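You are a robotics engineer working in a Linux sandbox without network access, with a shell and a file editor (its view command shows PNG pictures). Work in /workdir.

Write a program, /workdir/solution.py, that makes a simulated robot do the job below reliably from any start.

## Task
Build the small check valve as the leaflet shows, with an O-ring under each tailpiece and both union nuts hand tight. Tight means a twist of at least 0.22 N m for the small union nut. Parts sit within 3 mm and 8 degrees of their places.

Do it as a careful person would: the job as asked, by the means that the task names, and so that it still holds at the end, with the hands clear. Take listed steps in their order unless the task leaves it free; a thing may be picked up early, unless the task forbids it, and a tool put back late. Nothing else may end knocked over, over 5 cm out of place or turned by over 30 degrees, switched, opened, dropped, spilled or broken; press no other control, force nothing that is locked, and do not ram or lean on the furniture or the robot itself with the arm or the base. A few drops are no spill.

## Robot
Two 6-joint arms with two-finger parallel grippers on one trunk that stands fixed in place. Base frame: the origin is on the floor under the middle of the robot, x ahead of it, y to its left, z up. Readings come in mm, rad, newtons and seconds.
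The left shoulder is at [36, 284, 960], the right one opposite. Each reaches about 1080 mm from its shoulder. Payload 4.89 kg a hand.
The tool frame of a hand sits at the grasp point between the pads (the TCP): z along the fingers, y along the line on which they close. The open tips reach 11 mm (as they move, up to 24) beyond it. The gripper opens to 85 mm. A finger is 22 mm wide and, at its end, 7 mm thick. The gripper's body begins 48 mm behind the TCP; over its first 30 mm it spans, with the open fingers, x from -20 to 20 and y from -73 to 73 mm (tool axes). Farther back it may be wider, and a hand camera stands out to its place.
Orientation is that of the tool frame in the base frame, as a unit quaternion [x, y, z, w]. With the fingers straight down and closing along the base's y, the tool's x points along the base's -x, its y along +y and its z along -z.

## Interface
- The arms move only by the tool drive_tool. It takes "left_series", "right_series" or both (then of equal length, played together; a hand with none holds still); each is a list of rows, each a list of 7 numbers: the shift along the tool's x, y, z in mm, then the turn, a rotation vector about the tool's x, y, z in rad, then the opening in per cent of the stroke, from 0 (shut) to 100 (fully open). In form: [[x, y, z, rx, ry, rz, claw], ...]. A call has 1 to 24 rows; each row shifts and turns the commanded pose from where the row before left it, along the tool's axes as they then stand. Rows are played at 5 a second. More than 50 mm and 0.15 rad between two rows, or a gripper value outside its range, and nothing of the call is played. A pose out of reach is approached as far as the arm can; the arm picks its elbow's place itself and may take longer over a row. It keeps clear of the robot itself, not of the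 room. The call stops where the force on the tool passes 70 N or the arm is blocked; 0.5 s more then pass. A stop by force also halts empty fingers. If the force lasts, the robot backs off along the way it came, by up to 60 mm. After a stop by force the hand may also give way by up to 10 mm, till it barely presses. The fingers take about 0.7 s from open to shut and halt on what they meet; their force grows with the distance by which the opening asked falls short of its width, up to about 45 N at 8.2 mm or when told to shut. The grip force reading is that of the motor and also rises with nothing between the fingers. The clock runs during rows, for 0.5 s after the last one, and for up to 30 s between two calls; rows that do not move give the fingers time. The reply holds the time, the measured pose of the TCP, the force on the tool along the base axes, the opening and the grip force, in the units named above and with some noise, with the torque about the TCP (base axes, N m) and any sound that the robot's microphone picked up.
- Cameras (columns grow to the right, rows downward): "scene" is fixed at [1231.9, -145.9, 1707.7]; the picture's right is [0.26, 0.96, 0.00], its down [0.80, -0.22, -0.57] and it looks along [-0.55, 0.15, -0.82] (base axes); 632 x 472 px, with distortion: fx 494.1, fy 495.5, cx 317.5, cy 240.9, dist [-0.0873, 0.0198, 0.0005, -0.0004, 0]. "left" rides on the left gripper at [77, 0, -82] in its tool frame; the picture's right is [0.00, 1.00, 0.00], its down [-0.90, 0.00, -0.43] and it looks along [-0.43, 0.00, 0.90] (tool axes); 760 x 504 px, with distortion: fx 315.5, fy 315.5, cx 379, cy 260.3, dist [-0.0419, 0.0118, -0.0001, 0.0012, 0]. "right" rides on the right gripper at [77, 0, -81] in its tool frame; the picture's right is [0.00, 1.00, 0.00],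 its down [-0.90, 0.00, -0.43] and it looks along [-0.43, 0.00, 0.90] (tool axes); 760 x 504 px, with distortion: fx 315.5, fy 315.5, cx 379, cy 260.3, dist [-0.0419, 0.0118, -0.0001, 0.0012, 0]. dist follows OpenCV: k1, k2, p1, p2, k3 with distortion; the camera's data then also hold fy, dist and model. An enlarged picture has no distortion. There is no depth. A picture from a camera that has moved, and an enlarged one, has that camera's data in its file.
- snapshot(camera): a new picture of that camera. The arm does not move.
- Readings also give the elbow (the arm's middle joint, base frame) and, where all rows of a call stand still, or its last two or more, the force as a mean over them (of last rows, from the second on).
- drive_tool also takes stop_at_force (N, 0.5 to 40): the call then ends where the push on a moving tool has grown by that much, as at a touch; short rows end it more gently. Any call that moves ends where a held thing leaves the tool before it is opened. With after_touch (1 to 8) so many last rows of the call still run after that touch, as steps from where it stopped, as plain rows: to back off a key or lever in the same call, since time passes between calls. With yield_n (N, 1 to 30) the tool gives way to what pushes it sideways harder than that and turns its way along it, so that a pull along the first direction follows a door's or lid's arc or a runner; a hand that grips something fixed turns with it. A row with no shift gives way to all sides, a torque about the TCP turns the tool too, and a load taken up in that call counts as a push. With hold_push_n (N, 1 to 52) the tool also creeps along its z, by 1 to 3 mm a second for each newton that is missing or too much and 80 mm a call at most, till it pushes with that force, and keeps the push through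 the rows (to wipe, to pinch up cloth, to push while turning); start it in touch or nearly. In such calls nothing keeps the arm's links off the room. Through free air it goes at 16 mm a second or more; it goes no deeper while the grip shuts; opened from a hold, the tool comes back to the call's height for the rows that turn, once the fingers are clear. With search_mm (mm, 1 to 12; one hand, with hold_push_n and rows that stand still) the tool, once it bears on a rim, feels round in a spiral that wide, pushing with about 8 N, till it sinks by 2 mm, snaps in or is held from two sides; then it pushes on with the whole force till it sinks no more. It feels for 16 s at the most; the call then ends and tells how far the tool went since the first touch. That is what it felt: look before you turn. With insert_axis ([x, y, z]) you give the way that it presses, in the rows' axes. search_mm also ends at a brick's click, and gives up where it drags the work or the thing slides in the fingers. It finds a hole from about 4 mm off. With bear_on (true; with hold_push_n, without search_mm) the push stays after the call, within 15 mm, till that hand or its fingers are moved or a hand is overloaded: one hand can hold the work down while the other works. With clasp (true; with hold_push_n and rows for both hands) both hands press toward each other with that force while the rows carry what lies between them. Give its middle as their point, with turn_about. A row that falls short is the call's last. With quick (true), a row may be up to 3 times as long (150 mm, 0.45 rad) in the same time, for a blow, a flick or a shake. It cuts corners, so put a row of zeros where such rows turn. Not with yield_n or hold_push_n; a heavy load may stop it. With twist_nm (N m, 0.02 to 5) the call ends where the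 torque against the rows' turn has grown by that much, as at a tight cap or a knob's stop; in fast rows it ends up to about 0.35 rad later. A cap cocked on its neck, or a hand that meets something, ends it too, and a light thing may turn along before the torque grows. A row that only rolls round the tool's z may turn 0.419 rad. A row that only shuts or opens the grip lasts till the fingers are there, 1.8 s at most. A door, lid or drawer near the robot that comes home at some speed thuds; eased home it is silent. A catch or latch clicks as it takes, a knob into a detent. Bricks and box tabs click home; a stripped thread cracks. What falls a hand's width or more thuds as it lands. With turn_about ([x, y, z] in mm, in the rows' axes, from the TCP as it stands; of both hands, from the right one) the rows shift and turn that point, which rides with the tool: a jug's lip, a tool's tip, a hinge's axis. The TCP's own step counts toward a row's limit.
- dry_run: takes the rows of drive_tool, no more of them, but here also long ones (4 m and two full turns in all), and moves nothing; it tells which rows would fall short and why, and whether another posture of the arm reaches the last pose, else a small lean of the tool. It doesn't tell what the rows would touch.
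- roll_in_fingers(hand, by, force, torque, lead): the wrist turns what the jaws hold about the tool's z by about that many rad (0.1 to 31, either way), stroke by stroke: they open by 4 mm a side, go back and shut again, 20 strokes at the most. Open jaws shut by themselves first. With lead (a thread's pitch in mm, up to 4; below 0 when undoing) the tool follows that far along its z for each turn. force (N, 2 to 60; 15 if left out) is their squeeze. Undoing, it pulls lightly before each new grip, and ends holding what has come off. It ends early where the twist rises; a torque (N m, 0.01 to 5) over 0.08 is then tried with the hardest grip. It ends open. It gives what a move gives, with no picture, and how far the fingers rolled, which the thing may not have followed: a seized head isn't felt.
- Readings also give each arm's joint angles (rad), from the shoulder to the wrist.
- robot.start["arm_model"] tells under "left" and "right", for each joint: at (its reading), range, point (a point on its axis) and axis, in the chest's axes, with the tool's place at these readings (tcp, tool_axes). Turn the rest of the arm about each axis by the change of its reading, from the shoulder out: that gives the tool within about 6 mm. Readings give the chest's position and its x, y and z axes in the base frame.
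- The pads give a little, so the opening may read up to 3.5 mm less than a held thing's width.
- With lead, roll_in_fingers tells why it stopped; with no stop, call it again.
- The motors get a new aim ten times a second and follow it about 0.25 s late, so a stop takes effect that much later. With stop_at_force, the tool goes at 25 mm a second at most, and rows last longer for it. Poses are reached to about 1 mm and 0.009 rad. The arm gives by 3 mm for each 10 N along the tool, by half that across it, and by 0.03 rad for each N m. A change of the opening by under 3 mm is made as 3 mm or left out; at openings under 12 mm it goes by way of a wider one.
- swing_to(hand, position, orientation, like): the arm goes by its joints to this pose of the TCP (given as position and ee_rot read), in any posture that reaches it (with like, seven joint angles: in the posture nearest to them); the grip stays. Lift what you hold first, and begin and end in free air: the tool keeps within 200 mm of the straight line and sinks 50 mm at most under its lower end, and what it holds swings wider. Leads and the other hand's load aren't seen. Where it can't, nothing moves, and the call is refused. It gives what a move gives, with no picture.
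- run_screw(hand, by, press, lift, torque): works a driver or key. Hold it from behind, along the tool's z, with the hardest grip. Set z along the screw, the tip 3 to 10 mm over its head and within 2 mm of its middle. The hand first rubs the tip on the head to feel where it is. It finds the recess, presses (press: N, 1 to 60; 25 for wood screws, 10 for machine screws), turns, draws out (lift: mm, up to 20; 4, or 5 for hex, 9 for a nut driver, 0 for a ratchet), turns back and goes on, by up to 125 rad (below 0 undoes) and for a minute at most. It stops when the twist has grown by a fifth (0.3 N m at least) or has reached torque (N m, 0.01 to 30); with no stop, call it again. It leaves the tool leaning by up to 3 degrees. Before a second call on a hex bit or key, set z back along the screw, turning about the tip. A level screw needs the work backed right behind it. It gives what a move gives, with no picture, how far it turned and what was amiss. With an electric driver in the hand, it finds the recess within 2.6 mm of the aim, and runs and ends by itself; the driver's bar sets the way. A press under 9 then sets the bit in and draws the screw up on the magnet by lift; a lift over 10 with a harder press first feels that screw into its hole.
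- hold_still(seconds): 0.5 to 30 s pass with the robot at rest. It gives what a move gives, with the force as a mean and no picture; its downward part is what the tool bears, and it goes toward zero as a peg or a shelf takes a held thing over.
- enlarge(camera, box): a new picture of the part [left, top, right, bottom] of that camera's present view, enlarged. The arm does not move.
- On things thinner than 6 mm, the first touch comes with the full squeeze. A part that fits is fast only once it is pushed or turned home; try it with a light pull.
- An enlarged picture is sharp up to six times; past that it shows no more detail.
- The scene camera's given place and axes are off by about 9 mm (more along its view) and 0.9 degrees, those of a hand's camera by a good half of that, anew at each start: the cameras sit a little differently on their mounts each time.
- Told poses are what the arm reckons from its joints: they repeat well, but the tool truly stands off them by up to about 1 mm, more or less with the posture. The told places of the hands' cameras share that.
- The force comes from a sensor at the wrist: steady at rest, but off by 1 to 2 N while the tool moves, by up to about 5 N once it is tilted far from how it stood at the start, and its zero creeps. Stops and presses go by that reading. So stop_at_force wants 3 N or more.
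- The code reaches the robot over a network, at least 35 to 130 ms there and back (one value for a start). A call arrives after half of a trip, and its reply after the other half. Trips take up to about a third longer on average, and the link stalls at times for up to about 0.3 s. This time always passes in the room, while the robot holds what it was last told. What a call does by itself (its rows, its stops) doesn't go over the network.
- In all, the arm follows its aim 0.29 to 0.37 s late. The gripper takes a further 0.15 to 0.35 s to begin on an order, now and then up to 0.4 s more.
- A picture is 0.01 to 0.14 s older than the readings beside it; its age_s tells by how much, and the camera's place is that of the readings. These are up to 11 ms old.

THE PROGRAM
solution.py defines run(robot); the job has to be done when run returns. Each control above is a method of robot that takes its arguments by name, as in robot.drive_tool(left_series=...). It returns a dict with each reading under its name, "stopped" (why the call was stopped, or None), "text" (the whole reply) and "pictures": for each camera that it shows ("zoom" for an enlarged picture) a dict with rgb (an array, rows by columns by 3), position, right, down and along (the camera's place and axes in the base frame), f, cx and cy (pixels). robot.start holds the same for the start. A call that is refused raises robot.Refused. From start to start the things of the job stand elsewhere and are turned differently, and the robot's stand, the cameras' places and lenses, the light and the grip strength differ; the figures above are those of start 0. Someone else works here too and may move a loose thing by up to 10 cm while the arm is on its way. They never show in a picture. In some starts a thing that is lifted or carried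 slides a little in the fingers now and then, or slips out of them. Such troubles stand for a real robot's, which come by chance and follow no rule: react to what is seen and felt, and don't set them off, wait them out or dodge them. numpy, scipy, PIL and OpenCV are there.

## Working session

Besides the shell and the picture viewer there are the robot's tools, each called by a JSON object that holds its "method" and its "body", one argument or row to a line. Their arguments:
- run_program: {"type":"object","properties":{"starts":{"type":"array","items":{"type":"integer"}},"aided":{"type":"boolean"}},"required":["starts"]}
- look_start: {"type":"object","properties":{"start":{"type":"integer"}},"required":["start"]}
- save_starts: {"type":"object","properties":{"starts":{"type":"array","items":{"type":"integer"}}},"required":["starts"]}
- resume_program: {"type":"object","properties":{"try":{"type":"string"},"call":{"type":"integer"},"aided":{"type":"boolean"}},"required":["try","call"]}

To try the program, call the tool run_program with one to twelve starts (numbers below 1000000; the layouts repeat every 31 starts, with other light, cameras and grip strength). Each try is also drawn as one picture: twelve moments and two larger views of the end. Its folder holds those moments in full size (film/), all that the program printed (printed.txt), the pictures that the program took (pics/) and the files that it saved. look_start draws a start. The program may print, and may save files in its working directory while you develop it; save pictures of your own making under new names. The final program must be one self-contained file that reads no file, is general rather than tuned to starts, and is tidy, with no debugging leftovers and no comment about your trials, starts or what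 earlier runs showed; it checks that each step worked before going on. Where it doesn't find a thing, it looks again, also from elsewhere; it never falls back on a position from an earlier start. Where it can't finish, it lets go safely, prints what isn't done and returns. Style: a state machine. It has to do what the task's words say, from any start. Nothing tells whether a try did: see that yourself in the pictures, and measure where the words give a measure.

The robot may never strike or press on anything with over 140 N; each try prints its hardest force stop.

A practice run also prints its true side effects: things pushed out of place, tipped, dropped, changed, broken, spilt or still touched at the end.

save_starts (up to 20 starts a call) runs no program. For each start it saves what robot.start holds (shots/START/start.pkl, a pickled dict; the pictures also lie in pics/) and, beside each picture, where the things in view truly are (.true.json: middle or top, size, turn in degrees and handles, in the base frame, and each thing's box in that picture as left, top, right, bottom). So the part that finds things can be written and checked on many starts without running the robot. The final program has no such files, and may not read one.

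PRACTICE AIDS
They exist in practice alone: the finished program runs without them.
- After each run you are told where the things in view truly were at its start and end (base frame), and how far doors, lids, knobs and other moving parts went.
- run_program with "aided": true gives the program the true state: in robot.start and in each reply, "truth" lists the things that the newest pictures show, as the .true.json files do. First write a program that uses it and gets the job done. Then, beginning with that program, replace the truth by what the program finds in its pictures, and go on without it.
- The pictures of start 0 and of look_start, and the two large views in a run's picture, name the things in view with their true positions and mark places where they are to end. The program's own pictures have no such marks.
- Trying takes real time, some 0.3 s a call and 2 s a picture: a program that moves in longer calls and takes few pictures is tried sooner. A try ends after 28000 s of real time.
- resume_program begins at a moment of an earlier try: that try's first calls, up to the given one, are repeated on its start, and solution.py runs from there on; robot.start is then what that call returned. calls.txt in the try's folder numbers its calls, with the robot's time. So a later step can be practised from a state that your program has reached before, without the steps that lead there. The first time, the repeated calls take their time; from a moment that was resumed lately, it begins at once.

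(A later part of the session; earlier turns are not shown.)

```bash
cd /workdir; cat dev/p5_*.py dev/p6_*.py
```

```text
# ---------------------------------------------------------------- the survey: finding everything in wide pictures

def refine_board(board, views):
    """Draws the outline of the mat, and then the far edges of the board too, onto those of the pictures."""
    def rectangle(half, height):
        corners = np.c_[half * ((1, 1), (-1, 1), (-1, -1), (1, -1), (1, 1)), np.full(5, height)]
        sides = list(itertools.pairwise(corners))
        return (np.concatenate([np.linspace(a, b, 32)[1:-1] for a, b in sides]),
                np.repeat([unit(b - a) for a, b in sides], 30, 0))

    def moved(x):
        return Pose(board.p + x[:3], rot(UP * x[3] / 200) @ board.R)

    mat, plywood = (*rectangle(MAT_HALF, MAT_THICKNESS), darkness), (*rectangle(BOARD_HALF, 0), warmth)
    for reach, outlines in ((16, [mat]), (8, [mat]), (5, [mat, plywood]), (3, [mat, plywood]), (2, [mat, plywood])):
        slopes, misses = [], []
        for view, (points, ways, tint) in itertools.product(views, outlines):
            far = ((points - board.local(view.camera.p)) * np.cross(ways, UP)).sum(1) > 0
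            used = view.shows(board.at(points)) & (far | (tint is darkness))
            if used.any():
                pixels = view.project(board.at(points[used]))
                normals = unit(view.project(board.at((points + ways)[used])) - pixels)[:, ::-1] * (-1, 1)
                misses.append(view.nearest_edges(pixels, normals, reach, tint)[0])
                shifts = [view.project(moved(x).at(points[used])) - pixels for x in np.eye(4)]
                swell = np.tile([tint is darkness, tint is warmth], (len(pixels), 1))
                slopes.append(np.c_[(np.array(shifts) * normals).sum(2).T, swell])
        slopes, misses = np.concatenate(slopes), np.concatenate(misses)
        board = moved(least_squares(lambda x: slopes @ x - misses, np.zeros(6), loss="cauchy", f_scale=reach / 4).x)
    return board


class Sheet:
    """A picture laid flat on a level grid over the work place. Places are in the board's frame."""
    CELL, LEVEL, TILE = 1.5, 10.0, 40
    LOW, COUNT = vec(-450, -270), (640, 440)

    def __init__(self, view, board):
        points = board.at(self.places(np.dstack(np.meshgrid(*map(np.arange, self.COUNT))), self.LEVEL))
        self.eye = board.local(view.camera.p)
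        shown = cv2.erode(view.shows(points[2::4, 2::4]).astype(np.float32), np.ones((3, 3)))
        self.shown = cv2.resize(shown, self.COUNT)
        self.image = view.colours(view.project(points))
        self._maps = {}

    @classmethod
    def places(cls, cells, heights):
        return np.concatenate([cls.LOW + cls.CELL * cells, np.broadcast_to(heights, cells.shape[:-1])[..., None]], -1)

    def cells(self, points):
        """Where the points show on the sheet, as column + j * row."""
        flat = self.eye + (points - self.eye) * (self.LEVEL - self.eye[2]) / (points[..., 2:] - self.eye[2])
        return (flat[..., :2] - self.LOW) @ (1, 1j) / self.CELL

    def edges(self, tint):
        """Edge directions as complex numbers, as long as the edge is clear; doubled angles without a tint."""
        if tint not in self._maps:
            image = tint(self.image) if tint else self.image
            slopes = (cv2.Sobel(image, -1, 1, 0) + 1j * cv2.Sobel(image, -1, 0, 1)) / 8
            ways = -slopes if tint else (slopes ** 2).sum(2)
            ways *= self.shown / (abs(ways) + (6 if tint else 16))
            real, imaginary = (cv2.GaussianBlur(part.astype(np.float32), (0, 0), 0.6) for part in (ways.real, ways.imag))
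            self._maps[tint] = (real + 1j * imaginary).astype(np.complex64)
        return self._maps[tint]

    def raised(self, image, height, back=False):
        """An image on this sheet as it lies on the grid at another height, or the other way round."""
        origin, step = self.cells(self.places(vec((0, 0), (1, 1)), height))
        scale, origin = (step - origin).real, origin * image.shape[1] / self.COUNT[0]
        flags = cv2.INTER_LINEAR | (0 if back else cv2.WARP_INVERSE_MAP)
        return cv2.warpAffine(image, vec((scale, 0, origin.real), (0, scale, origin.imag)), image.shape[1::-1], flags=flags)

    def coloured(self, colour):
        if colour not in self._maps:
            self._maps[colour] = has_colour(self.image, colour) * self.shown
        return self._maps[colour]

    def agreement(self, shape, pose, steps):
        """Whether the part shows, and how well edges and colour agree with it, for a square of shifts by whole cells."""
        def gather(image, spots):
            columns, rows = (np.clip(np.round(each).astype(int) - steps // 2, 0, count - steps)
                             for each, count in zip((spots.real, spots.imag), self.COUNT))
            return sliding_window_view(image, (steps, steps))[rows, columns]

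        points, ways, outs = shape.sketch(pose.local(self.eye))
        cells, along, inside = self.cells(pose.at([points, points + 0.1 * ways, points - 1.5 * unit(outs)]))
        shown = gather(self.shown, cells[::5]).mean(0)
        if not shown.any():
            return np.zeros((3, steps, steps))
        normals = 1j * (along - cells) / abs(along - cells)
        normals = normals * np.sign((normals.conj() * (cells - inside)).real) if shape.tint else normals ** 2
        edges = np.einsum("i,ijk", normals.conj().astype(np.complex64), gather(self.edges(shape.tint), cells)).real
        colour = gather(self.coloured(shape.colour), inside[::3]).mean(0)
        if shape.clear:
            outside = cells + 3 * normals
            colour = np.maximum(colour - gather(self.coloured(shape.colour), outside[::3]).mean(0), 0)
        return shown, edges / len(points), colour


def relief(groups):
    """Points of the edges on which both hands' sheets agree, and agree better than elsewhere on their sight lines."""
    sheets, heights, volume = sum(groups, []), np.arange(-12, 135, 3.0), []
    layers = {sheet: np.dstack([sheet.edges(darkness).real, sheet.edges(darkness).imag, sheet.shown]) for sheet in sheets}
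    for height in heights:
        left, right = (sum(sheet.raised(layers[sheet], height) for sheet in group) for group in groups)
        pairs = left * right
        agreement = (pairs[..., 0] + pairs[..., 1]) / np.maximum(pairs[..., 2], 3)
        volume.append(cv2.GaussianBlur(agreement, (0, 0), 2)[::2, ::2] - height / 3000)
    votes = np.zeros_like(volume)
    for sheet in sheets:
        best = np.max([sheet.raised(layer, height, back=True) for layer, height in zip(volume, heights)], 0)
        votes += [layer > 0.93 * sheet.raised(best, height) for layer, height in zip(volume, heights)]
    levels, rows, columns = np.nonzero((votes >= len(sheets) - 1) & (np.array(volume) > 0.08))
    return Sheet.places(2 * np.c_[columns, rows], heights[levels])


def leaning(angle, count):
    return [np.cos(angle) * UP + np.sin(angle) * heading(2 * np.pi * k / count) for k in range(count)]


class Survey:
    """Wide pictures of the work place from both hands, and the search for parts in them."""

    def __init__(self, bench, groups):
        boards = [refine_board(bench.board, group) for group in groups]
        between = boards[0].toward(boards[1], 0.5)
        self.bench, bench.board = bench, between.shifted(UP * (bench.board.p[2] - between.p[2]))
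        sheets = [[Sheet(view, board) for view in group] for group, board in zip(groups, boards)]
        self.sheets, self.relief = sum(sheets, []), relief(sheets)
        self.relief = self.relief[(abs(self.relief[:, :2] - (30, 50)) < (420, 250)).all(1)]
        self.rise = bench.board.p[2] + self.relief[:, 2] - bench.floor(bench.board.at(self.relief), 4)

    def clutter(self):
        """Points of what stands up from the floor. Stray ones are left out, the more strictly on the board's side."""
        points = self.relief[self.rise > 8]
        neighbours = KDTree(points).query_ball_point(points, 20, return_length=True)
        return self.bench.board.at(points[neighbours >= np.where(points[:, 1] > BOARD_HALF[1] + 5, 10, 60)])

    def merit(self, shape, pose, steps):
        """Moves the pose (board's frame) by up to half that many cells to where it suits best. Gives (merit, pose)."""
        shown, edges, colour = np.sum([sheet.agreement(shape, pose, steps) for sheet in self.sheets], 0)
        merits = (edges / np.maximum(shown, 2.5) + 0.15) * np.sqrt(colour / np.maximum(shown, 2.5))
        row, column = np.unravel_index(merits.argmax(), merits.shape)
        return merits.max(), pose.shifted(Sheet.CELL * vec(column - steps // 2, row - steps // 2, 0))

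    def polish(self, shape, pose):
        pose = self.merit(shape, pose, 12)[1]
        turns = vec(-5, 0, 5) * DEG if abs(pose.z[2]) < 0.5 else [0]
        return max((self.merit(shape, pose.turned(rot(UP * turn), pose.at(shape.middle)), 6) for turn in turns), key=first)

    def tiles(self, shape):
        """Middles of the squares in which this part may lie, by its colour or by edges above the floor."""
        if shape.colour in ("purple", "orange"):
            votes = sum(sheet.raised(sheet.coloured(shape.colour), 15) for sheet in self.sheets)
            spots = Sheet.places(np.argwhere(votes > 1.9)[:, ::-1], 0)
        else:
            spots = self.relief[self.rise > min(shape.height - 8, 5)]
        size = Sheet.TILE * Sheet.CELL
        squares, counts = np.unique(np.concatenate([(spots[:, :2] + shift) // size for shift in (-8, 8)]), axis=0,
                                    return_counts=True)
        middles = np.c_[(squares + 0.5) * size, 0 * counts][counts > 3]
        return middles[(abs(middles[:, :2] - (30, 50)) < (430, 260)).all(1)]

    def candidates(self, thing, axes, count=6):
        """The best places, well apart, for the part resting with one of these axes: (merit, pose)."""
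        shape, board, found, best = thing.shape, self.bench.board, [], []
        for middle in self.tiles(shape):
            inside, near = (self.bench.floor(board.at(middle), margin) >= board.p[2] for margin in (-45, 45))
            floors = {-BOARD_THICKNESS: not inside, 0.5: near, STAND_HEIGHT: near and shape.height < STAND_HEIGHT}
            for axis, floor in itertools.product(axes, filter(floors.get, floors)):
                on_edge = 0.1 < abs(axis[2]) < 0.99
                if not on_edge or (near and floor < 0):
                    pose = on_axis(middle - axis * shape.height / 2, axis)
                    pose = pose.shifted(UP * (floor - pose.at(thing.hull)[:, 2].min()))
                    found.append(self.merit(shape, pose, Sheet.TILE))
        found = [self.polish(shape, pose) for _, pose in sorted(found, key=first)[-40:]]
        for merit, pose in sorted(found, key=first, reverse=True):
            if all(norm((board * pose).at(shape.middle) - other.at(shape.middle)) > 18 for _, other in best):
                best.append((merit, board * pose))
        return best[:count]


# ---------------------------------------------------------------- the parts of the job

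@dataclass(frozen=True, eq=False)
class Kind:
    """A sort of part: how it looks, how it is held and how it goes onto the valve."""
    name: str
    shape: Shape
    merit: float            # of a true sighting in the survey
    share: float            # the least share of its edges that a close look must find
    hold: float             # height on the part at which the pads take it
    depth: float            # how far the fingertips reach past that point
    width: float            # the opening at which the pads meet it
    wide: float             # the opening before and after
    shut: float = 0.0       # the opening asked for to hold it
    wall: float = 0.0       # how far off its axis it is held
    seat: float = 0.0       # height of its foot over the valve's mouth when it is in place
    entry: tuple = ()       # lowest and highest such height at which it may be let go
    press: tuple = ()       # the opening with which it is pressed home, and the forces to try
    ends: tuple = ()        # (radius, height) of the circles on its foot and on its head, where only these tell them apart

    @property
    def flat(self):
        return self.shape.height < 6


BODY_OUTLINE = [(10.5, 0), (19.8, 0), (19.8, 3), (21, 4.5), (21, 12.5), (19.8, 14), (19.8, 17.5, 0.9), (18.3, 17.5, 0.3),
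                (18.3, 22, 0.3), (24, 22, 2), (24, 82, 2), (18.3, 82, 0.3), (18.3, 86.5, 0.3), (19.8, 86.5, 0.9),
                (19.8, 90), (21, 91.5), (21, 99.5), (19.8, 101), (19.8, 104), (15.6, 104), (15.6, 21, 0.3),
                (14.4, 21, 0.3), (14.4, 22), (10.5, 22)]
INLET, OUTLET = ([bore, (16.05, 0), (19.83, 0), (20.27, -0.6)] for bore in ((15.67, -0.65), (10.5, 0)))
INLET_UP = Kind("body", Shape("purple", BODY_OUTLINE, tint=purpleness, clear=True),
                merit=0.45, share=0.2, hold=70, depth=12, width=48.6, wide=64, ends=(OUTLET, INLET))
OUTLET_UP = replace(INLET_UP, ends=(INLET, OUTLET),
                    shape=Shape("purple", [(r, 104 - z, *fillet) for r, z, *fillet in BODY_OUTLINE[::-1]], tint=purpleness,
                                clear=True))
CAGE = Kind("cage", Shape("grey", band(10.45, 13.92, 0, 5.5), band(6.95, 13.92, 24, 27), band(12.05, 13.92, 45, 50)),
            merit=0.58, share=0.4, hold=44, depth=6, width=28, wide=42, seat=-82, entry=(-35, -20),
            ends=([(10.45, 0), (13.92, 0)], [(12.05, 0), (13.92, 0)]))
BALL = Kind("ball", Shape("orange", [(0, 0), (11.5, 0, 11.5), (11.5, 23, 11.5), (0, 23)], tint=redness, sphere=True),
            merit=0.72, share=0.5, hold=11.5, depth=3.5, width=23, wide=38, seat=-57.3, entry=(-6.5, 0))
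SEAL = Kind("seat seal", Shape("black", band(9.46, 13.92, 0, 5.3, 1.3), tint=darkness),
            merit=0.82, share=0.5, hold=2.65, depth=2.15, width=27.8, wide=38, shut=23.5, seat=-32, entry=(-2, 2))
CARRIER = Kind("carrier", Shape("white", [(10.55, 0), (14.3, 0), (15.22, 1.3), (15.22, 26.85), (10.55, 26.85)]),
               merit=0.93, share=0.55, hold=22, depth=6, width=30.5, wide=44, seat=-26.6, entry=(-14, -7), press=(0, (25, 38, 50)))
O_RING = Kind("O-ring", Shape("black", band(16.7, 19.32, 0, 2.62, 1.31), tint=darkness),
              merit=0.74, share=0.5, hold=1.31, depth=1.0, width=5.1, wide=14, wall=16.2, seat=-1.5, entry=(-1.5, 2),
              press=(28, (15, 25, 36)))
TAILPIECE = Kind("tailpiece", Shape("white", [(10.5, 0), (20, 0), (20, 4.7), (17, 4.7), (17, 27), (13.9, 27), (13.5, 7),
                                              (10.5, 7)]),
                 merit=0.77, share=0.55, hold=17, depth=7, width=34.6, wide=52, seat=0, entry=(-3, 3))
NUT = Kind("union nut", Shape("white", [(22, 0), (25, 0), (25, 24, 2.4), (17.95, 24), (17.95, 19.2), (22, 19.2)]),
           merit=0.8, share=0.55, hold=13, depth=8, width=51.8, wide=64, seat=-3.7, entry=(-7, -1.5))
LEAFLET = [CAGE, BALL, SEAL, CARRIER, O_RING, TAILPIECE, NUT, O_RING, TAILPIECE, NUT]
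THREAD_LEAD, NUT_HOME, TIGHT = 3.0, -13.7, 0.22


@dataclass(eq=False)
class Thing:
    """A part, or the valve with what is fitted to it. While it is held, its pose is in the tool's frame."""
    kind: Kind
    pose: Pose = None
    fitted: list = field(default_factory=list)

    @property
    def shape(self):
        return self.kind.shape

    @property
    def hull(self):
        return np.concatenate([self.shape.hull] + [part.points for part in self.fitted])

    @property
    def points(self):
        return self.pose.at(self.hull)

    @property
    def middle(self):
        return self.pose.at(self.shape.middle)

    @property
    def tilt(self):
        return angle_between(self.pose.z, UP)


class Valve(Thing):
    """The body with its parts. Its z points to the end that is being worked on, the mouth."""

    @property
    def mouth(self):
        return self.pose.shifted(self.pose.z * self.shape.height)

    def attach(self, kind, height):
        self.fitted.append(Thing(kind, on_axis((self.shape.height + height) * UP, UP)))

    def cap(self):
        """The tailpiece or nut that is uppermost on the mouth, if there is one."""
        caps = [part for part in self.fitted if part.kind in (TAILPIECE, NUT) and part.pose.z[2] > 0]
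        return next((part for part in caps if part.kind is NUT), caps[0] if caps else None)

    def change_ends(self):
        flip = self.shape.flip
        self.kind, self.pose = OUTLET_UP if self.kind is INLET_UP else INLET_UP, self.pose * flip
        for part in self.fitted:
            part.pose = flip * part.pose


class Missing(Setback):
    """A part is not where it was thought to be."""

    def __init__(self, thing):
        super().__init__(f"no {thing.kind.name} is at {thing.middle.round()}")
        self.kind, self.place = thing.kind, thing.middle


def grasps(kind):
    """Tool poses in the part's frame that take hold of it, each with its lean from the part's axis."""
    leans = [0] if kind.flat else [0] + [way * lean for lean in (8, 15, 25, 35, 45, 60, 75, 90, 120, 135) for way in (1, -1)]
    for lean, turn, depth in itertools.product(vec(*leans) * DEG, np.arange(24) * 15 * DEG, (1, 0.55)):
        R = rot(UP * turn) @ rot(Y * lean) @ tool_down(0 * UP, 0).R
        point = kind.shape.middle + (kind.hold * UP - kind.shape.middle) * np.cos(lean) + kind.wall * R[:, 1]
        yield abs(lean), depth, Pose(point + R[:, 2] * (depth * kind.depth - fingertip(kind.width)), R)
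```

```bash
cd /workdir; cat dev/p7_*.py; cat dev/xlib.py dev/lib.py dev/show.py dev/ed.py
```

```text
# ---------------------------------------------------------------- looking closely, picking up and putting down

DIRECT_LEAN = 16 * DEG


def calibrate(bench, arm):
    """Finds how the camera really sits on the hand, from several views of the O-rings. Gives their height."""
    stands = bench.board.at(RING_STANDS + STAND_HEIGHT * UP)
    middle, side, seen = stands.mean(0), 1.4 * arm.outward, []
    for azimuth, slant, distance in ((0, 25, 330), (-side, 25, 235), (0, 49, 260), (0, -8, 250), (side, 25, 235), (0, 26, 168)):
        pose = arm.aiming(middle, azimuth, slant * DEG, distance)
        if arm.chain.reach(pose) is not None:
            bench.travel(arm, pose)
            arm.rest(1)
            view = arm.look(middle, 72)
            for index, stand in enumerate(stands):
                share, ring = locate(O_RING.shape, view, on_axis(stand, UP), 14, range(-21, 22, 7), firmness=(0.003, 1e3))
                if share > 0.6:
                    seen.append((view.tool, view.camera.local(ring.p), index))

    def mount(x):
        return CAMERA_MOUNT * Pose(x[:3], rot(x[3:6] / 200))

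    def misses(x):
        rings, rows = stands + x[6:].reshape(2, 3), [0.01 * x]
        for tool, sighting, index in seen:
            miss = (tool * mount(x)).local(rings[index]) - sighting
            rows.append(miss - 0.6 * unit(sighting) * (miss @ unit(sighting)))
        return np.concatenate(rows)

    best = least_squares(misses, np.zeros(12), loss="soft_l1", f_scale=0.3)
    if len(seen) < 6 or best.fun[12:].std() > 0.4:
        raise Setback(f"the {arm.side} camera does not see the O-rings well enough")
    arm.mount = mount(best.x)
    return np.median([(tool * arm.mount).at(sighting)[2] for tool, sighting, _ in seen])


def two_views(bench, arm, thing, point, radius, slant, distance, bias=0.0):
    """Enlarged pictures of the surroundings of a point on the thing, from two sides."""
    facing = arm.facing(point)
    way = np.sign(wrapped(arm.yaw - facing)) or 1
    taken = bench.viewpoint(arm, point, round_about(facing + way), slant, distance, bias, thing)
    views = [arm.look(point, radius)]
    others = [azimuth for azimuth in round_about(taken - 2 * way) if abs(wrapped(azimuth - taken)) > 0.6]
    bench.viewpoint(arm, point, others, slant, distance, bias, thing)
    return views + [arm.look(point, radius)]


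def inspect(bench, arm, thing):
    """Measures a loose part from near by, and makes sure of its kind and of which end is which."""
    shape = thing.shape
    views = two_views(bench, arm, thing, thing.middle, shape.size / 2 + 12, 27 * DEG, 230)
    guesses = [thing.pose]
    if 0.1 < thing.tilt < 1:
        guesses.append(thing.pose.turned(turn_onto(thing.pose.z, UP), thing.middle))
    found = [measure(shape, views, guess, 10) for guess in guesses]
    if thing.kind in (CARRIER, TAILPIECE, NUT):
        share, pose = measure(shape, views, max(found, key=first)[1] * shape.flip, 3)
        found.append((share - 0.08 * np.sign(-pose.z[2]), pose))
    share, pose = max(found, key=first)
    if share < thing.kind.share:
        raise Missing(thing)
    thing.pose = pose
    bench.add(thing)
    if thing.kind.ends and not thing.fitted:
        tell_ends(bench, arm, thing)


def tell_ends(bench, arm, thing):
    """Looks into the end that shows best, and turns the pose round if that end has the other one's circles."""
    toward = 2 * UP - heading(arm.facing(thing.middle))
    ends = thing.pose * Pose(0 * UP, thing.shape.flip.R), thing.pose.shifted(thing.shape.height * thing.pose.z)
    index = int(ends[1].z @ toward > 0)
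    end, lying = ends[index], abs(thing.pose.z[2]) < 0.5
    azimuths = round_about(bearing(-end.z), count=4) if lying else round_about(arm.yaw)
    bench.viewpoint(arm, end.p, azimuths, (40 if lying else 20) * DEG, 210, target=thing)
    view = arm.look(end.p, 28)
    merits = [find_circles([view], circles, end, 4)[0] for circles in thing.kind.ends]
    if max(merits) < 0.5:
        raise Missing(thing)
    if np.argmax(merits) != index:
        thing.pose = thing.pose * thing.shape.flip


def stand_off(tool, thing, width):
    """How far back from its hold the hand is well clear of the part."""
    return fingertip(width) - tool.local(thing.points)[:, 2].min() + 22


def plan_grasp(bench, arm, thing):
    """The best hold that this arm can take: along the part's axis if it can, with room. Gives (cost, lean, pose)."""
    kind, own, foot = thing.kind, dots(thing.points), thing.hull[:, 2].min()
    level = abs(thing.pose.z[2]) > 0.998
    frame = Pose(thing.pose.p, axes_from(thing.pose.z, bench.board.R[:, 0] if level else UP))
    obstacles, facing, options = bench.obstacles(arm, [thing]), heading(arm.facing(thing.middle)), []
    for lean, depth, grasp in grasps(kind):
        tool = frame * grasp
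        tilt = angle_between(tool.z, -UP) / DEG
        askew = 40 * abs(tool.R[2, 1]) + 10 * kind.flat * abs(tool.R[:, 1] @ bench.board.R[:, 1])
        lowest = min(grasp.at(hand_corners(kind.width))[:, 2].min(), grasp.at(-242 * UP)[2] - 75)
        awkward = 50 * (lowest < foot + 1 and not kind.flat) + 2 * max(0, tilt - 40)
        if tilt < 75:
            options.append((lean / DEG + awkward + askew + 14 * (1 - depth) + 2 * tool.R[:, 0] @ facing, lean, tool))
    best = (np.inf, None, None)
    for cost, lean, tool in sorted(options, key=first):
        if cost >= best[0]:
            break
        if hand_gap(tool, kind.wide, own) < 1.5 or (bench.hand_headroom(tool, kind.width) < 1.2 and not kind.flat):
            continue
        room = bench.access(arm, tool, kind.wide, stand_off(tool, thing, kind.wide), obstacles)
        if room > 2:
            best = min(best, (cost + 2.5 * max(0, 14 - room), lean, tool), key=first)
    return best


def check_hold(arm):
    """Makes sure that the part is still in the fingers, and measures how it sits there."""
    thing = arm.held
    shape = thing.shape
    if arm.width < thing.kind.width - 4 and not thing.kind.shut:
        arm.held = None
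        raise Setback(f"the {thing.kind.name} is not in the fingers")
    if isinstance(thing, Valve):
        return
    squash = np.diag([1, min(1, arm.width / thing.kind.width) if thing.kind.shut else 1, 1])
    guess = arm.pose * thing.pose.turned(squash, thing.middle)
    view = arm.look(guess.at(shape.middle), shape.size / 2 + 6)
    share, pose = locate(shape, view, guess, 5)
    if share < 0.45:
        arm.held = None if thing.kind.shut else thing
        raise Setback(f"the {thing.kind.name} does not sit properly in the fingers")
    pose = view.tool.inverse() * pose
    thing.pose = on_axis(pose.p, pose.z)


def take_hold(bench, arm, thing, shut):
    """Shuts the fingers on the part at its known place."""
    arm.grip(shut)
    if not thing.kind.width - 4 < arm.width < 2 * thing.shape.radius + 6:
        raise Missing(thing)
    bench.things = [each for each in bench.things if each is not thing]
    arm.held, thing.pose = thing, arm.pose.inverse() * thing.pose


def pick(bench, arm, thing):
    """Picks up a part that has just been measured. Gives the lean of the hold."""
    kind, shape = thing.kind, thing.shape
    _, lean, tool = plan_grasp(bench, arm, thing)
    if tool is None:
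        raise Setback(f"the {arm.side} hand cannot get at the {kind.name}")
    back = stand_off(tool, thing, kind.wide)
    bench.travel(arm, tool.shifted(-back * tool.z))
    arm.rest(1)
    share, seen = locate(shape, arm.look(thing.middle, shape.size / 2 + 8), thing.pose, 4, firmness=(1, 10))
    if share < 0.5 * kind.share or norm(seen.at(shape.middle) - thing.middle) > 3.5:
        raise Missing(thing)
    arm.move(tool.shifted((16 - back) * tool.z), speed=60, exact=True)
    on_floor = kind.flat and bench.headroom(thing.points) < 3
    if arm.feel(tool.shifted(1.5 * on_floor * tool.z), 20, 4 if kind.flat else 7):
        if norm(arm.pose.p - tool.p) > 2.5:
            raise Setback(f"the fingers met something on their way to the {kind.name}")
        arm.move(arm.pose.shifted(-0.4 * tool.z))
    take_hold(bench, arm, thing, kind.shut)
    arm.move(arm.pose.shifted(35 * UP), speed=60)
    check_hold(arm)
    return lean


def resting_places(bench, thing):
    """Flat places on the board, the roomiest and handiest first; for the valve, those on the mat."""
    local = np.mgrid[-190:191:10, -70:71:10, 0:1].reshape(3, -1).T
    on_mat = (abs(local[:, :2]) < MAT_HALF - 23).all(1)
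    off_mat = (abs(local[:, :2]) > MAT_HALF + thing.shape.radius + 3).any(1)
    places, others = bench.board.at(local), bench.points([thing])
    room = (cdist(places[:, :2], others[:, :2]) - 0.4 * (others[:, 2] - bench.board.p[2])).min(1)
    reach = np.max([norm((places - arm.chain.base)[:, :2]) for arm in bench.arms], 0)
    merit = np.minimum(room, 90) - 0.4 * np.maximum(reach - 800, 0) - 0.02 * norm(local)
    merit += 60 * on_mat * isinstance(thing, Valve)
    chosen = []
    for index in np.argsort(-merit):
        if (on_mat[index] or off_mat[index]) and all(norm(places[index] - place) > 18 for place in chosen):
            chosen.append(places[index])
    return chosen[:25]


def plan_rest(bench, arm):
    """The tool's pose that stands the held part on a free place, or else lays it there."""
    thing, obstacles = arm.held, bench.obstacles(arm)
    places = resting_places(bench, thing)
    for pitches, wanted in itertools.product(((0,), (np.pi / 2, -np.pi / 2)), (12, 4)):
        for place, pitch in itertools.product(places, pitches):
            for yaw in round_about(arm.facing(place) + np.pi * (pitch > 0)):
                tool = arm.placing(0 * UP, yaw, pitch)
                tool = tool.shifted(place - tool.at(thing.middle))
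                tool = tool.shifted(UP * (0.2 - bench.headroom(tool.at(thing.points))))
                if tool.z[2] > -0.2 or bench.hand_headroom(tool, arm.width) < 1 and not thing.kind.flat:
                    continue
                back = stand_off(Pose(0 * UP, np.eye(3)), thing, thing.kind.wide)
                if (sphere_gap(dots(tool.at(thing.points[::3])), obstacles) > wanted
                        and bench.access(arm, tool, thing.kind.wide, back, obstacles) > wanted):
                    return tool
    raise Setback(f"there is no place to put the {thing.kind.name} down")


def let_go(arm):
    """Opens the fingers and draws them back off the part. Gives the part."""
    thing, arm.held = arm.held, None
    thing.pose = arm.pose * thing.pose
    arm.grip(thing.kind.wide)
    arm.move(arm.pose.shifted(-stand_off(arm.pose, thing, arm.width) * arm.pose.z), speed=80)
    return thing


def put_down(bench, arm):
    tool = plan_rest(bench, arm)
    bench.travel(arm, tool.shifted(25 * UP))
    arm.feel(tool.shifted(-8 * UP), 10, 4)
    bench.add(let_go(arm))


def free_hand(bench, arm):
    """Puts down whatever the hand holds, or opens it and backs away."""
    if arm.held and arm.width > arm.held.kind.width - 4:
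        arm.follow([arm.pose.shifted(35 * UP)], 60)
        put_down(bench, arm)
    elif not arm.parked:
        arm.held = None
        arm.grip(arm.width + 14)
        arm.follow([arm.pose.shifted(-60 * arm.pose.z)], 80)
    bench.park(arm)


# ======== development hooks (not part of the final program)
import pickle, time, os, sys, io
from PIL import Image
np.set_printoptions(precision=2, suppress=True, linewidth=170)
NAMES={'clear valve body':'body','grey ball cage':'cage','orange check ball':'ball','thick seat seal':'seat seal','white seat carrier':'carrier','thin o-ring':'O-ring','small tailpiece':'tailpiece','small union nut':'union nut'}
KINDS={k:v for k,v in globals().items() if isinstance(v,Kind)}
SHAPES={id(v.shape):k for k,v in KINDS.items()}
_G=globals()
class _P(pickle.Pickler):
    def persistent_id(s,o):
        if isinstance(o,Kind): return ('g',next(k for k,v in KINDS.items() if v is o))
        if isinstance(o,Shape): return ('s',SHAPES[id(o)])
        if isinstance(o,State): return ('e',o.name)
        if isinstance(o,type) and _G.get(o.__name__) is o and o.__module__==Pose.__module__: return ('g',o.__name__)
        if isinstance(o,Count): return ('r',0)
        if isinstance(o,Missing): return ('m',(s.persistent_id(o.kind)[1],o.place.tolist()))
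class _U(pickle.Unpickler):
    robot=None
    def persistent_load(s,p):
        if p[0]=='m':
            m=Missing.__new__(Missing); m.kind,m.place=_G[p[1][0]],vec(*p[1][1]); return m
        return {'g':lambda n:_G[n],'s':lambda n:_G[n].shape,'e':lambda n:State[n],'r':lambda n:s.robot}[p[0]](p[1])
def store(path,o):
    with open(path,'wb') as f: _P(f).dump(o)
def fetch(path,robot=None):
    u=_U(open(path,'rb')); u.robot=robot; return u.load()
def overlay(view,*pairs):
    im=(255*(view.rgb/255.)**.75).astype('uint8')
    for shape,pose in pairs:
        for u in view.outline(shape,pose,60)[1]: cv2.circle(im,tuple(int(x) for x in np.round(u*16)),20,(0,255,0),-1,cv2.LINE_AA,4)
    return im
def tile(ims,cols,w,path='/tmp/a.png'):
    h=int(w*ims[0].shape[0]/ims[0].shape[1]); out=np.zeros((h*((len(ims)+cols-1)//cols),w*cols,3),'uint8')
    for i,m in enumerate(ims): out[i//cols*h:(i//cols+1)*h,i%cols*w:(i%cols+1)*w]=cv2.resize(m,(w,h),interpolation=cv2.INTER_AREA)
    Image.fromarray(out).save(path)
def view(run,n):
    d=fetch('%s/w%03d.pkl'%(run,n)); d['picture']['rgb']=np.array(Image.open(io.BytesIO(d['picture']['rgb'])))
    v=View(**d); v.n=n; return v
def tilt(p): return np.degrees(p.z[:2]).round(1) if p.z[2]>.8 else p.z.round(2)
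class Count:
    def __init__(s,r,n=0): s.r=r; s.n=n; s.start=r.start; s.Refused=r.Refused; s.t=0; s.truth=[]; s.views=0
    def __getattr__(s,k):
        f=getattr(s.r,k)
        def g(**kw):
            s.n+=1; r=f(**kw); s.t=r.get('t',s.t); s.truth=r.get('truth',s.truth)
            if r.get('stopped') or r.get('heard'): log('   !!',(r.get('stopped') or '')[:70],r.get('heard') or '')
            return r
        return g
ROBOT=[None]
def log(*a):
    with open('log.txt','a') as f: print(ROBOT[0].n,'%.0fs'%ROBOT[0].t,*a,file=f)
def true_of(shape,pose):
    name=KINDS[SHAPES[id(shape)]].name; c=pose.at(shape.middle)
    T=[(norm(vec(*t['centre'])-c),t) for t in ROBOT[0].truth if NAMES.get(t['name'])==name]
    if not T: return ''
    t=min(T,key=first)[1]; return 'true-est %s t%d'%((vec(*t['centre'])-c).round(1),t['tilt'])
def hook():
    V=View.__init__
    def init(s,picture,tool,mount,width,white):
        V(s,picture,tool,mount,width,white); s.args=dict(picture=picture,tool=tool,mount=mount,width=width,white=white)
    View.__init__=init
    L=Arm.look
    def look(s,*a):
        v=L(s,*a); ROBOT[0].views+=1; v.n=ROBOT[0].views; b=io.BytesIO(); Image.fromarray(v.rgb).save(b,'PNG',compress_level=1)
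        store('w%03d.pkl'%v.n,dict(v.args,picture=dict({k:x for k,x in v.args['picture'].items() if k in('f','fy','cx','cy','dist')},rgb=b.getvalue()))); return v
    Arm.look=look
    def record(name,views,args,out):
        with open('rec.pkl','ab') as f: _P(f).dump(dict(name=name,by=sys._getframe(2).f_code.co_name if '<' not in sys._getframe(2).f_code.co_name else sys._getframe(3).f_code.co_name,views=[v.n for v in views],args=args,out=out,truth=[t for t in ROBOT[0].truth if t['name'] in NAMES]))
    M,Lo,F,PG=measure,locate,find_circles,plan_grasp
    def measure_(shape,views,guess,radius):
        o=M(shape,views,guess,radius); record('measure',views,(shape,guess,radius),o)
        log('  measure',SHAPES[id(shape)],[v.n for v in views],'%.2f'%o[0],o[1].p.round(1),'d',(o[1].at(shape.middle)-guess.at(shape.middle)).round(1),tilt(o[1]),true_of(shape,o[1])); return o
    def locate_(shape,v,pose,radius,*a,**k):
        o=Lo(shape,v,pose,radius,*a,**k); by=sys._getframe(1).f_code.co_name
        if by in('pick','check_hold'):
            record('locate',[v],(shape,pose,radius),o); h=v.tool.inverse()*o[1]
            log('  '+by,SHAPES[id(shape)],v.n,'%.2f'%o[0],'d(tool)',((o[1].at(shape.middle)-pose.at(shape.middle))@v.tool.R).round(1),np.degrees(h.z[:2]).round(1),'w',v.width,true_of(shape,o[1]))
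        return o
    def circles_(views,circles,frame,span):
        o=F(views,circles,frame,span); record('circles',views,(circles,frame,span),o)
        log('  circles',circles[0][0],[v.n for v in views],'%.2f'%o[0],o[1].p.round(1),'d',(o[1].p-frame.p).round(1)[:2]); return o
    def plan_(bench,arm,thing):
        t=time.time(); o=PG(bench,arm,thing)
        if sys._getframe(1).f_code.co_name=='pick' and o[2]: log('  grasp',arm.side,'cost %.0f lean %.0f tilt %.0f'%(o[0],o[1]/DEG,angle_between(o[2].z,-UP)/DEG),'%.1fs'%(time.time()-t))
        return o
    _G.update(measure=measure_,locate=locate_,find_circles=circles_,plan_grasp=plan_)
    Fe=Arm.feel
    def feel(s,pose,*a):
        o=Fe(s,pose,*a); log('  feel',sys._getframe(1).f_code.co_name,o,'short',(s.pose.p-pose.p).round(1),'w',s.width); return o
    Arm.feel=feel
    R=Arm.rest
    def rest(s,rows=2):
        R(s,rows)
        if sys._getframe(1).f_code.co_name=='turn_nut': log('  twist',s.moment,'q6 %.2f'%s.q[5],s._read('force'),s.width)
    Arm.rest=rest
    I=Job.identify
    def identify(s,survey):
        o=I(s,survey)
        log('  survey',' | '.join('%s %s t%d'%(t.kind.name[-5:],t.middle.round().astype(int),t.tilt/DEG) for t in o)); return o
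    Job.identify=identify
RESUME=None
def run(robot):
    hook(); ROBOT[0]=r=Count(robot); import builtins
    _G['print']=lambda *a,**k:(builtins.print(*a,**k),'file' in k or log('PRINT',*a))
    if RESUME:
        job,state,r.n,r.views=fetch(RESUME,r); job.worker.readings.update(robot.start)
    else: job,state=Job(r),State.CALIBRATE
    while state is not State.DONE:
        store('job%04d.pkl'%r.n,(job,state,r.n,r.views)); log('==',state.name,job.todo[0].name if job.todo else '')
        try: state=job.step(state)
        except Exception:
            import traceback; log(traceback.format_exc()); print(traceback.format_exc()[-600:]); return
        if state is State.RECOVER: log('SETBACK')
    log('end',len(job.todo))
import glob as _g
for _f in sorted(_g.glob('/workdir/dev/p[0-9]_*.py'))+['/workdir/dev/xlib.py']: exec(compile(open(_f).read(),_f,'exec'))
# show.py RUN cols width n n n ...: views with the fitted outlines
exec(open('/workdir/dev/lib.py').read())
import glob
def records(run):
    f=open(run+'/rec.pkl','rb'); out=[]
    while f.peek(1): out.append(_U(f).load())
    return out
if __name__=='__main__':
    ims=[]; cols,w=int(sys.argv[1]),int(sys.argv[2])
    for a in sys.argv[3:]:
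        if '_' in a: run=glob.glob('/workdir/runs/'+a.replace('_','_start'))[0]; R=records(run); continue
        plain=a.endswith('p'); n=int(a.strip('p')); v=view(run,n)
        pairs=[(r['args'][0],r['out'][1]) for r in R if n in r['views'] and r['name']!='circles']
        im=overlay(v,*([] if plain else pairs[:1] if len(pairs)>2 else pairs)); cv2.putText(im,a,(8,30),0,1,(255,0,0),2); ims.append(im)
    tile(ims,cols,w)
def sub(path,old,new,count=1):
    path='/workdir/dev/'+path if not path.startswith('/') else path
    import glob; path=glob.glob(path+'*')[0] if not path.endswith('.py') else path
    s=open(path).read(); assert old in s,(path,old); open(path,'w').write(s.replace(old,new,count))
```

```bash
cd /workdir; cat dev/p8_*.py
```

```text
# ---------------------------------------------------------------- the job

class State(Enum):
    CALIBRATE = auto()
    SURVEY = auto()
    STAND = auto()
    FETCH = auto()
    INSERT = auto()
    CHECK = auto()
    PRESS = auto()
    SCREW = auto()
    TIGHTEN = auto()
    TURN_OVER = auto()
    RECOVER = auto()
    FINISH = auto()
    DONE = auto()


STATION = vec(620, 40, 980)
STATION_AZIMUTH = 40 * DEG
LYING = leaning(np.pi / 2, 24)


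def resting_axes(kind):
    """The ways in which a part usually rests, and those in which it may after a fall."""
    if kind.ends:
        return [UP] + LYING[:12], [-UP] + leaning(20 * DEG, 8) + leaning(78 * DEG, 16)
    if kind is BALL:
        return [UP], []
    return ([UP], leaning(15 * DEG, 8)) if kind.flat else ([UP] + leaning(22 * DEG, 8), [-UP] + LYING)


def overlap(one, other):
    """Whether either thing's middle lies inside the other."""
    def inside(thing, point):
        local, heights = thing.pose.local(point), thing.hull[:, 2]
        return norm(local[:2]) < thing.shape.radius + 6 and heights.min() - 12 < local[2] < heights.max() + 12
    return inside(one, other.middle) or inside(other, one.middle)


class Job:
    """Builds the valve. Each state has a method of its name, which does that step and gives the next state."""
    PATIENCE, STEP_LIMIT = 6, 70

    def __init__(self, robot):
        readings = dict(robot.start)
        self.arms = [Arm(robot, side, readings, readings["arm_model"][side]) for side in ("left", "right")]
        self.worker, self.holder = self.arms
        self.bench = None
        self.calibrated = False
        self.valve = Valve(INLET_UP)
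        self.todo = list(LEAFLET)
        self.released = False       # the next part has been let go over the valve
        self.surveyed = False       # nothing has been moved since the last survey
        self.doubts = []
        self.setbacks = self.steps = 0

    def step(self, state):
        self.steps += 1
        try:
            if self.steps > self.STEP_LIMIT and state is not State.FINISH:
                return State.FINISH
            return getattr(self, state.name.lower())()
        except (Setback, self.worker.robot.Refused) as trouble:
            print(f"{state.name.lower()}: {trouble}")
            if isinstance(trouble, Missing):
                self.doubts.append(trouble)
            self.setbacks += 1
            return State.DONE if state is State.FINISH else State.RECOVER if self.setbacks <= self.PATIENCE else State.FINISH

    def advance(self):
        """Counts the next part as fitted."""
        self.todo.pop(0)
        self.released, self.setbacks, self.steps = False, 0, 0

    # ---- finding things

    def calibrate(self):
        merit, board = find_board([arm.look() for arm in self.arms])
        self.bench = bench = self.bench or Bench(board, self.arms)
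        heights = []
        for arm in (self.holder, self.worker):
            bench.make_way_for(arm)
            heights.append(calibrate(bench, arm))
        bench.board = bench.board.shifted(UP * (np.mean(heights) - STAND_HEIGHT - bench.board.p[2]))
        self.calibrated = True
        return State.SURVEY

    def survey(self):
        bench, groups = self.bench, []
        turn, shift = ((0, 0), (0.35, -40), (-0.35, 40))[self.setbacks % 3]
        for arm in sorted(self.arms, key=lambda each: each.parked):
            bench.make_way_for(arm)
            arm.grip(STROKE)
            groups.append([])
            for x in (-170, 30, 230):
                azimuths = round_about(-arm.outward * (np.pi / 2 + turn))
                bench.viewpoint(arm, bench.board.at((x, 50 + shift, 0)), azimuths, 18 * DEG, 340)
                groups[-1].append(arm.look())
        survey = Survey(bench, groups)
        bench.things, bench.clutter = [], survey.clutter()
        for thing in reversed(self.identify(survey)):
            bench.add(thing)
        if self.valve not in bench.things:
            raise Setback("the valve's body is not in sight")
        self.surveyed = True
        return State.STAND

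    def identify(self, survey):
        """Shares out the survey's sightings among the valve and the parts still to be fitted, the clearest first."""
        things, sightings, found = [self.valve] + [Thing(kind) for kind in self.todo], [], {}
        for stage in range(2):
            for kind, thing in {thing.kind: thing for thing in things if found.get(thing, 0) < 0.8}.items():
                for merit, pose in survey.candidates(thing, resting_axes(kind)[stage]):
                    doubts = sum(each.kind is kind and norm(each.place - pose.at(kind.shape.middle)) < kind.shape.size / 3 for each in self.doubts)
                    sightings.append((merit / kind.merit * 0.7 ** doubts * 0.92 ** stage, kind, pose))
            found = {}
            for merit, kind, pose in sorted(sightings, key=first, reverse=True):
                thing = next((each for each in things if each.kind is kind and each not in found), None)
                if thing and merit > 0.45:
                    thing.pose = pose
                    if not any(overlap(thing, other) for other in found):
                        found[thing] = merit
        return list(found)

    def reaches(self, arm, point):
        """Whether the arm can work straight down on the valve's mouth at this point."""
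        facing = arm.facing(point)
        return arm.chain.reach(tool_down(point + 100 * UP + 35 * heading(facing), facing)) is not None

    def arm_for(self, thing):
        """Chooses the arm that takes the thing best and opens its hand."""
        def cost(arm):
            relay = thing is not self.valve and not self.reaches(arm, self.valve.mouth.p)
            return plan_grasp(self.bench, arm, thing)[0] + 25 * relay + 4 * arm.parked + norm(thing.middle - arm.chain.base) / 100

        arm = min(self.arms, key=cost)
        self.bench.make_way_for(arm)
        arm.grip(thing.kind.wide)
        return arm

    def find_top(self, arm, slant=18 * DEG):
        """Measures where the standing valve is, by its mouth or by what caps it. Gives the pictures."""
        valve, cap = self.valve, self.valve.cap()
        above = 12 * bool(cap)
        load = max(0, arm.held.points[:, 2].max() - 24) if arm.held else 0
        views = two_views(self.bench, arm, valve, valve.mouth.at(above * UP), 30 + above / 2, slant, 180 + above + load,
                          11 * DEG * bool(arm.held))
        if cap:
            share, pose = measure(cap.shape, views, valve.pose * cap.pose, 8)
            if share < cap.kind.share:
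                raise Missing(valve)
            valve.pose = valve.pose.shifted((pose.p - valve.pose.p) * (1, 1, 0))
            cap.pose = valve.pose.inverse() * pose
        else:
            merit, mouth = find_circles(views, valve.kind.ends[1], valve.mouth, 7)
            if merit < 0.5:
                raise Missing(valve)
            valve.pose = valve.pose.shifted(mouth.p - valve.mouth.p)
        return views

    # ---- the steps

    def stand(self):
        """Sees to it that the valve stands on the mat with the right end up."""
        bench, valve = self.bench, self.valve
        arm = self.arm_for(valve)
        if not (valve.fitted and self.stands_well()):
            inspect(bench, arm, valve)
        if not self.stands_well():
            pick(bench, arm, valve)
            put_down(bench, arm)
            return State.STAND
        valve.pose = on_axis(valve.middle - valve.shape.middle, UP)
        valve.pose = valve.pose.shifted(UP * (0.5 - bench.headroom(valve.points)))
        if valve.fitted and not self.released:
            self.find_top(arm)
        return State.FINISH if not self.todo else State.CHECK if self.released else State.FETCH

    def stands_well(self):
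        valve = self.valve
        on_mat = (abs(self.bench.board.local(valve.middle)[:2]) < MAT_HALF - 19).all()
        return on_mat and valve.tilt < 12 * DEG and self.reaches(self.worker, valve.mouth.p)

    def fetch(self):
        """Picks up the next part; if it cannot go onto the valve as it is held, stands it on a better place first."""
        bench, kind = self.bench, self.todo[0]
        thing = next((each for each in bench.things if each.kind is kind), None)
        if not thing:
            raise Setback(f"no {kind.name} is in sight")
        arm = self.arm_for(thing)
        inspect(bench, arm, thing)
        lean = pick(bench, arm, thing)
        self.released = self.surveyed = False
        if lean <= DIRECT_LEAN and self.reaches(arm, self.valve.mouth.p):
            return State.INSERT
        put_down(bench, arm)
        return State.FETCH

    def insert(self):
        """Lowers the held part into or onto the mouth, feeling for contact, and lets go if it went deep enough."""
        bench, valve, kind = self.bench, self.valve, self.todo[0]
        arm = next(each for each in self.arms if each.held)
        lowest, highest = kind.entry
        for _ in range(2):
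            self.find_top(arm)
            mouth = valve.mouth.p
            top = mouth + UP * (valve.points[:, 2].max() - mouth[2])
            obstacles = bench.obstacles(arm, [valve])
            yaw = max(round_about(arm.yaw),
                      key=lambda yaw: min(15, bench.access(arm, arm.placing(mouth + lowest * UP, yaw), kind.wide, 80, obstacles)))
            bench.travel(arm, arm.placing(top + 20 * UP, yaw))
            check_hold(arm)
            arm.move(arm.placing(top + 4 * UP, yaw), speed=40, exact=True)
            arm.heard = ""
            arm.feel(arm.placing(mouth + lowest * UP, yaw), 3 if kind.flat else 6, 3 if kind.flat else 4)
            if ((arm.pose * arm.held.pose).p - mouth)[2] < highest:
                self.released = True
                let_go(arm)
                return State.CHECK
            arm.move(arm.placing(top + 25 * UP, yaw), speed=40)
            check_hold(arm)
        raise Setback(f"the {kind.name} does not go onto the valve")

    def check(self):
        """Looks whether the part that was let go lies in its place."""
        valve, kind = self.valve, self.todo[0]
        arm = next(each for each in self.arms if not each.parked)
        if not self.reaches(arm, valve.mouth.p):
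            arm = self.worker
        self.bench.make_way_for(arm)
        outside = kind in (TAILPIECE, NUT)
        views = self.find_top(arm, (22 if outside else 9) * DEG)
        seat = valve.mouth.shifted(kind.seat * UP)
        share, pose = measure(kind.shape, views, seat, 5)
        miss = seat.local(pose.p)
        if share < kind.share or norm(miss[:2]) > 2.5 or miss[2] > 3 or angle_between(pose.z, UP) > 7 * DEG:
            if self.surveyed:
                return State.FETCH
            raise Setback(f"the {kind.name} is not in its place")
        if kind.press:
            return State.PRESS
        if kind is NUT:
            return State.SCREW
        valve.attach(kind, kind.seat)
        self.advance()
        return State.FETCH

    def press(self):
        """Presses a push fit home with the fingertips, no harder than it takes to make it snap."""
        valve, kind = self.valve, self.todo[0]
        arm = next(each for each in self.arms if not each.parked)
        opening, forces = kind.press
        tips = valve.mouth.p + fingertip(opening) * UP
        arm.grip(opening)
        self.bench.travel(arm, tool_down(tips + 25 * UP, arm.facing(tips)))
        arm.move(tool_down(tips + 6 * UP, arm.facing(tips)), speed=60, exact=True)
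        arm.feel(arm.aim.shifted(-10 * UP), 6, 4)
        for force in forces:
            arm.push(force, 8)
            if "snap" in arm.heard:
                break
        arm.ease(force)
        arm.move(arm.pose.shifted(8 * UP))
        arm.feel(arm.pose.shifted(-20 * UP), 6, 4)
        height = (arm.pose.p - tips)[2]
        arm.move(arm.pose.shifted(35 * UP))
        if height > 1.8:
            raise Setback(f"the {kind.name} stands {height:.1f} mm proud")
        valve.attach(kind, kind.seat)
        self.advance()
        return State.FETCH

    def grip_nut(self, foot):
        """Takes the nut afresh, with the wrist wound back for a full stroke."""
        arm = self.worker
        arm.grip(NUT.wide)
        arm.move(tool_down(foot + UP * (NUT.hold - NUT.depth + fingertip(NUT.width)), arm.yaw), speed=60)
        arm.roll(arm.wrist_room(-1))
        arm.grip(0)
        if abs(arm.width - NUT.width) > 3:
            raise Setback("the nut is not in the fingers")

    def screw(self):
        """Runs the nut most of the way down while a push keeps the valve from turning on the mat."""
        arm, valve = self.worker, self.valve
        self.bench.make_way_for(arm)
        if valve.cap().kind is not NUT:
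            valve.attach(NUT, NUT.seat)
        arm.grip(NUT.wide)
        for _ in range(3):
            self.find_top(arm, 25 * DEG)
            foot = valve.pose.at(valve.cap().pose.p)
            strokes = round(((foot - valve.mouth.p)[2] - NUT_HOME - 2) / (THREAD_LEAD * 0.89))
            self.bench.travel(arm, tool_down(foot + 75 * UP, arm.facing(foot)))
            if strokes < 1:
                return State.TIGHTEN
            for _ in range(strokes):
                self.grip_nut(foot)
                arm.push(20, 3)
                angle = arm.wrist_room(1)
                arm.roll(angle, hold_push_n=20)
                arm.ease(20)
                foot = foot - UP * THREAD_LEAD * angle / (2 * np.pi)
            arm.grip(NUT.wide)
            arm.move(arm.pose.shifted(55 * UP))
        raise Setback("the nut does not run down its thread")

    def tighten(self):
        """Lifts the valve by its nut into the other hand, which holds the barrel while the nut is turned tight."""
        bench, valve, worker, holder = self.bench, self.valve, self.worker, self.holder
        nut = valve.cap()
        foot = valve.pose.at(nut.pose.p)
        worker.move(tool_down(foot + UP * (NUT.hold - NUT.depth + fingertip(NUT.width)), worker.yaw), speed=50, exact=True)
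        take_hold(bench, worker, valve, 0)
        worker.move(worker.pose.shifted(40 * UP), speed=50)
        bench.travel(worker, worker.placing(STATION - valve.shape.middle, worker.facing(STATION)))
        check_hold(worker)
        body = worker.pose * valve.pose
        side = Pose(body.at(valve.shape.middle) - 6 * heading(STATION_AZIMUTH), axes_from(heading(STATION_AZIMUTH), -UP))
        holder.grip(75)
        bench.travel(holder, side.shifted(-70 * side.z))
        holder.move(side, speed=50, exact=True)
        worker.held, valve.pose = None, body
        take_hold(bench, holder, valve, 0)
        foot = body.at(nut.pose.p)
        for _ in range(4):
            self.grip_nut(foot)
            twist = self.turn_nut()
            foot = worker.pose.p - UP * (NUT.hold - NUT.depth + fingertip(NUT.width))
            foot[:2] = body.at(nut.pose.p)[:2]
            check_hold(holder)
            if twist > 1.2 * TIGHT:
                print(f"nut tight at {twist:.2f} N m")
                nut.pose = on_axis((valve.shape.height + NUT_HOME) * UP, UP)
                valve.change_ends()
                self.advance()
                return State.TURN_OVER
        raise Setback("the nut does not come tight")

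    def turn_nut(self):
        """One stroke: briskly while the nut runs free, then in small steps. Gives the greatest twist felt at rest."""
        arm, most = self.worker, 0.0
        arm.rest(3)
        zero = arm.moment[2]
        while arm.wrist_room(1) > 0.4:
            arm.roll(arm.wrist_room(1) - 0.3, 0.12, THREAD_LEAD, twist_nm=0.1)
            for _ in range(20):
                arm.roll(0.05, lead=THREAD_LEAD)
                arm.rest(3)
                twist = arm.moment[2] - zero
                most = max(most, twist)
                if twist > 1.6 * TIGHT or arm.wrist_room(1, 3.0) < 0.05:
                    return most
                if twist < 0.1 and _ > 6:
                    break
        return most

    def turn_over(self):
        """The holder rolls the valve over; the other hand takes its upper end and stands it on the mat again."""
        bench, valve, worker, holder = self.bench, self.valve, self.worker, self.holder
        worker.grip(66)
        worker.move(worker.pose.shifted(110 * UP))
        holder.roll(holder.wrist_room(-1, 2.97), 0.2)
        check_hold(holder)
        body, cap = holder.pose * valve.pose, valve.cap()
        tips = cap.pose.p[2] + NUT.hold - NUT.depth if cap else 70
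        top = Pose(body.at((tips + fingertip(50)) * UP), axes_from(-body.z, holder.pose.z))
        bench.travel(worker, top.shifted(-65 * top.z))
        if worker.feel(top, 25, 10):
            raise Setback("the fingers met something on their way to the valve")
        worker.grip(0)
        if worker.width < valve.kind.width - 4:
            raise Setback("the valve is not in the fingers")
        holder.held, worker.held, valve.pose = None, valve, worker.pose.inverse() * body
        holder.grip(80)
        holder.move(holder.pose.shifted(-90 * holder.pose.z))
        bench.park(holder)
        check_hold(worker)
        put_down(bench, worker)
        self.surveyed = False
        return State.STAND

    def recover(self):
        for arm in sorted(self.arms, key=lambda each: bool(each.held)):
            free_hand(self.bench, arm)
        return State.SURVEY if self.calibrated else State.CALIBRATE

    def finish(self):
        if self.todo:
            print("not done:", ", ".join(kind.name for kind in self.todo))
        self.recover()
        return State.DONE


def run(robot):
    job, state = Job(robot), State.CALIBRATE
    while state is not State.DONE:
        state = job.step(state)
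```

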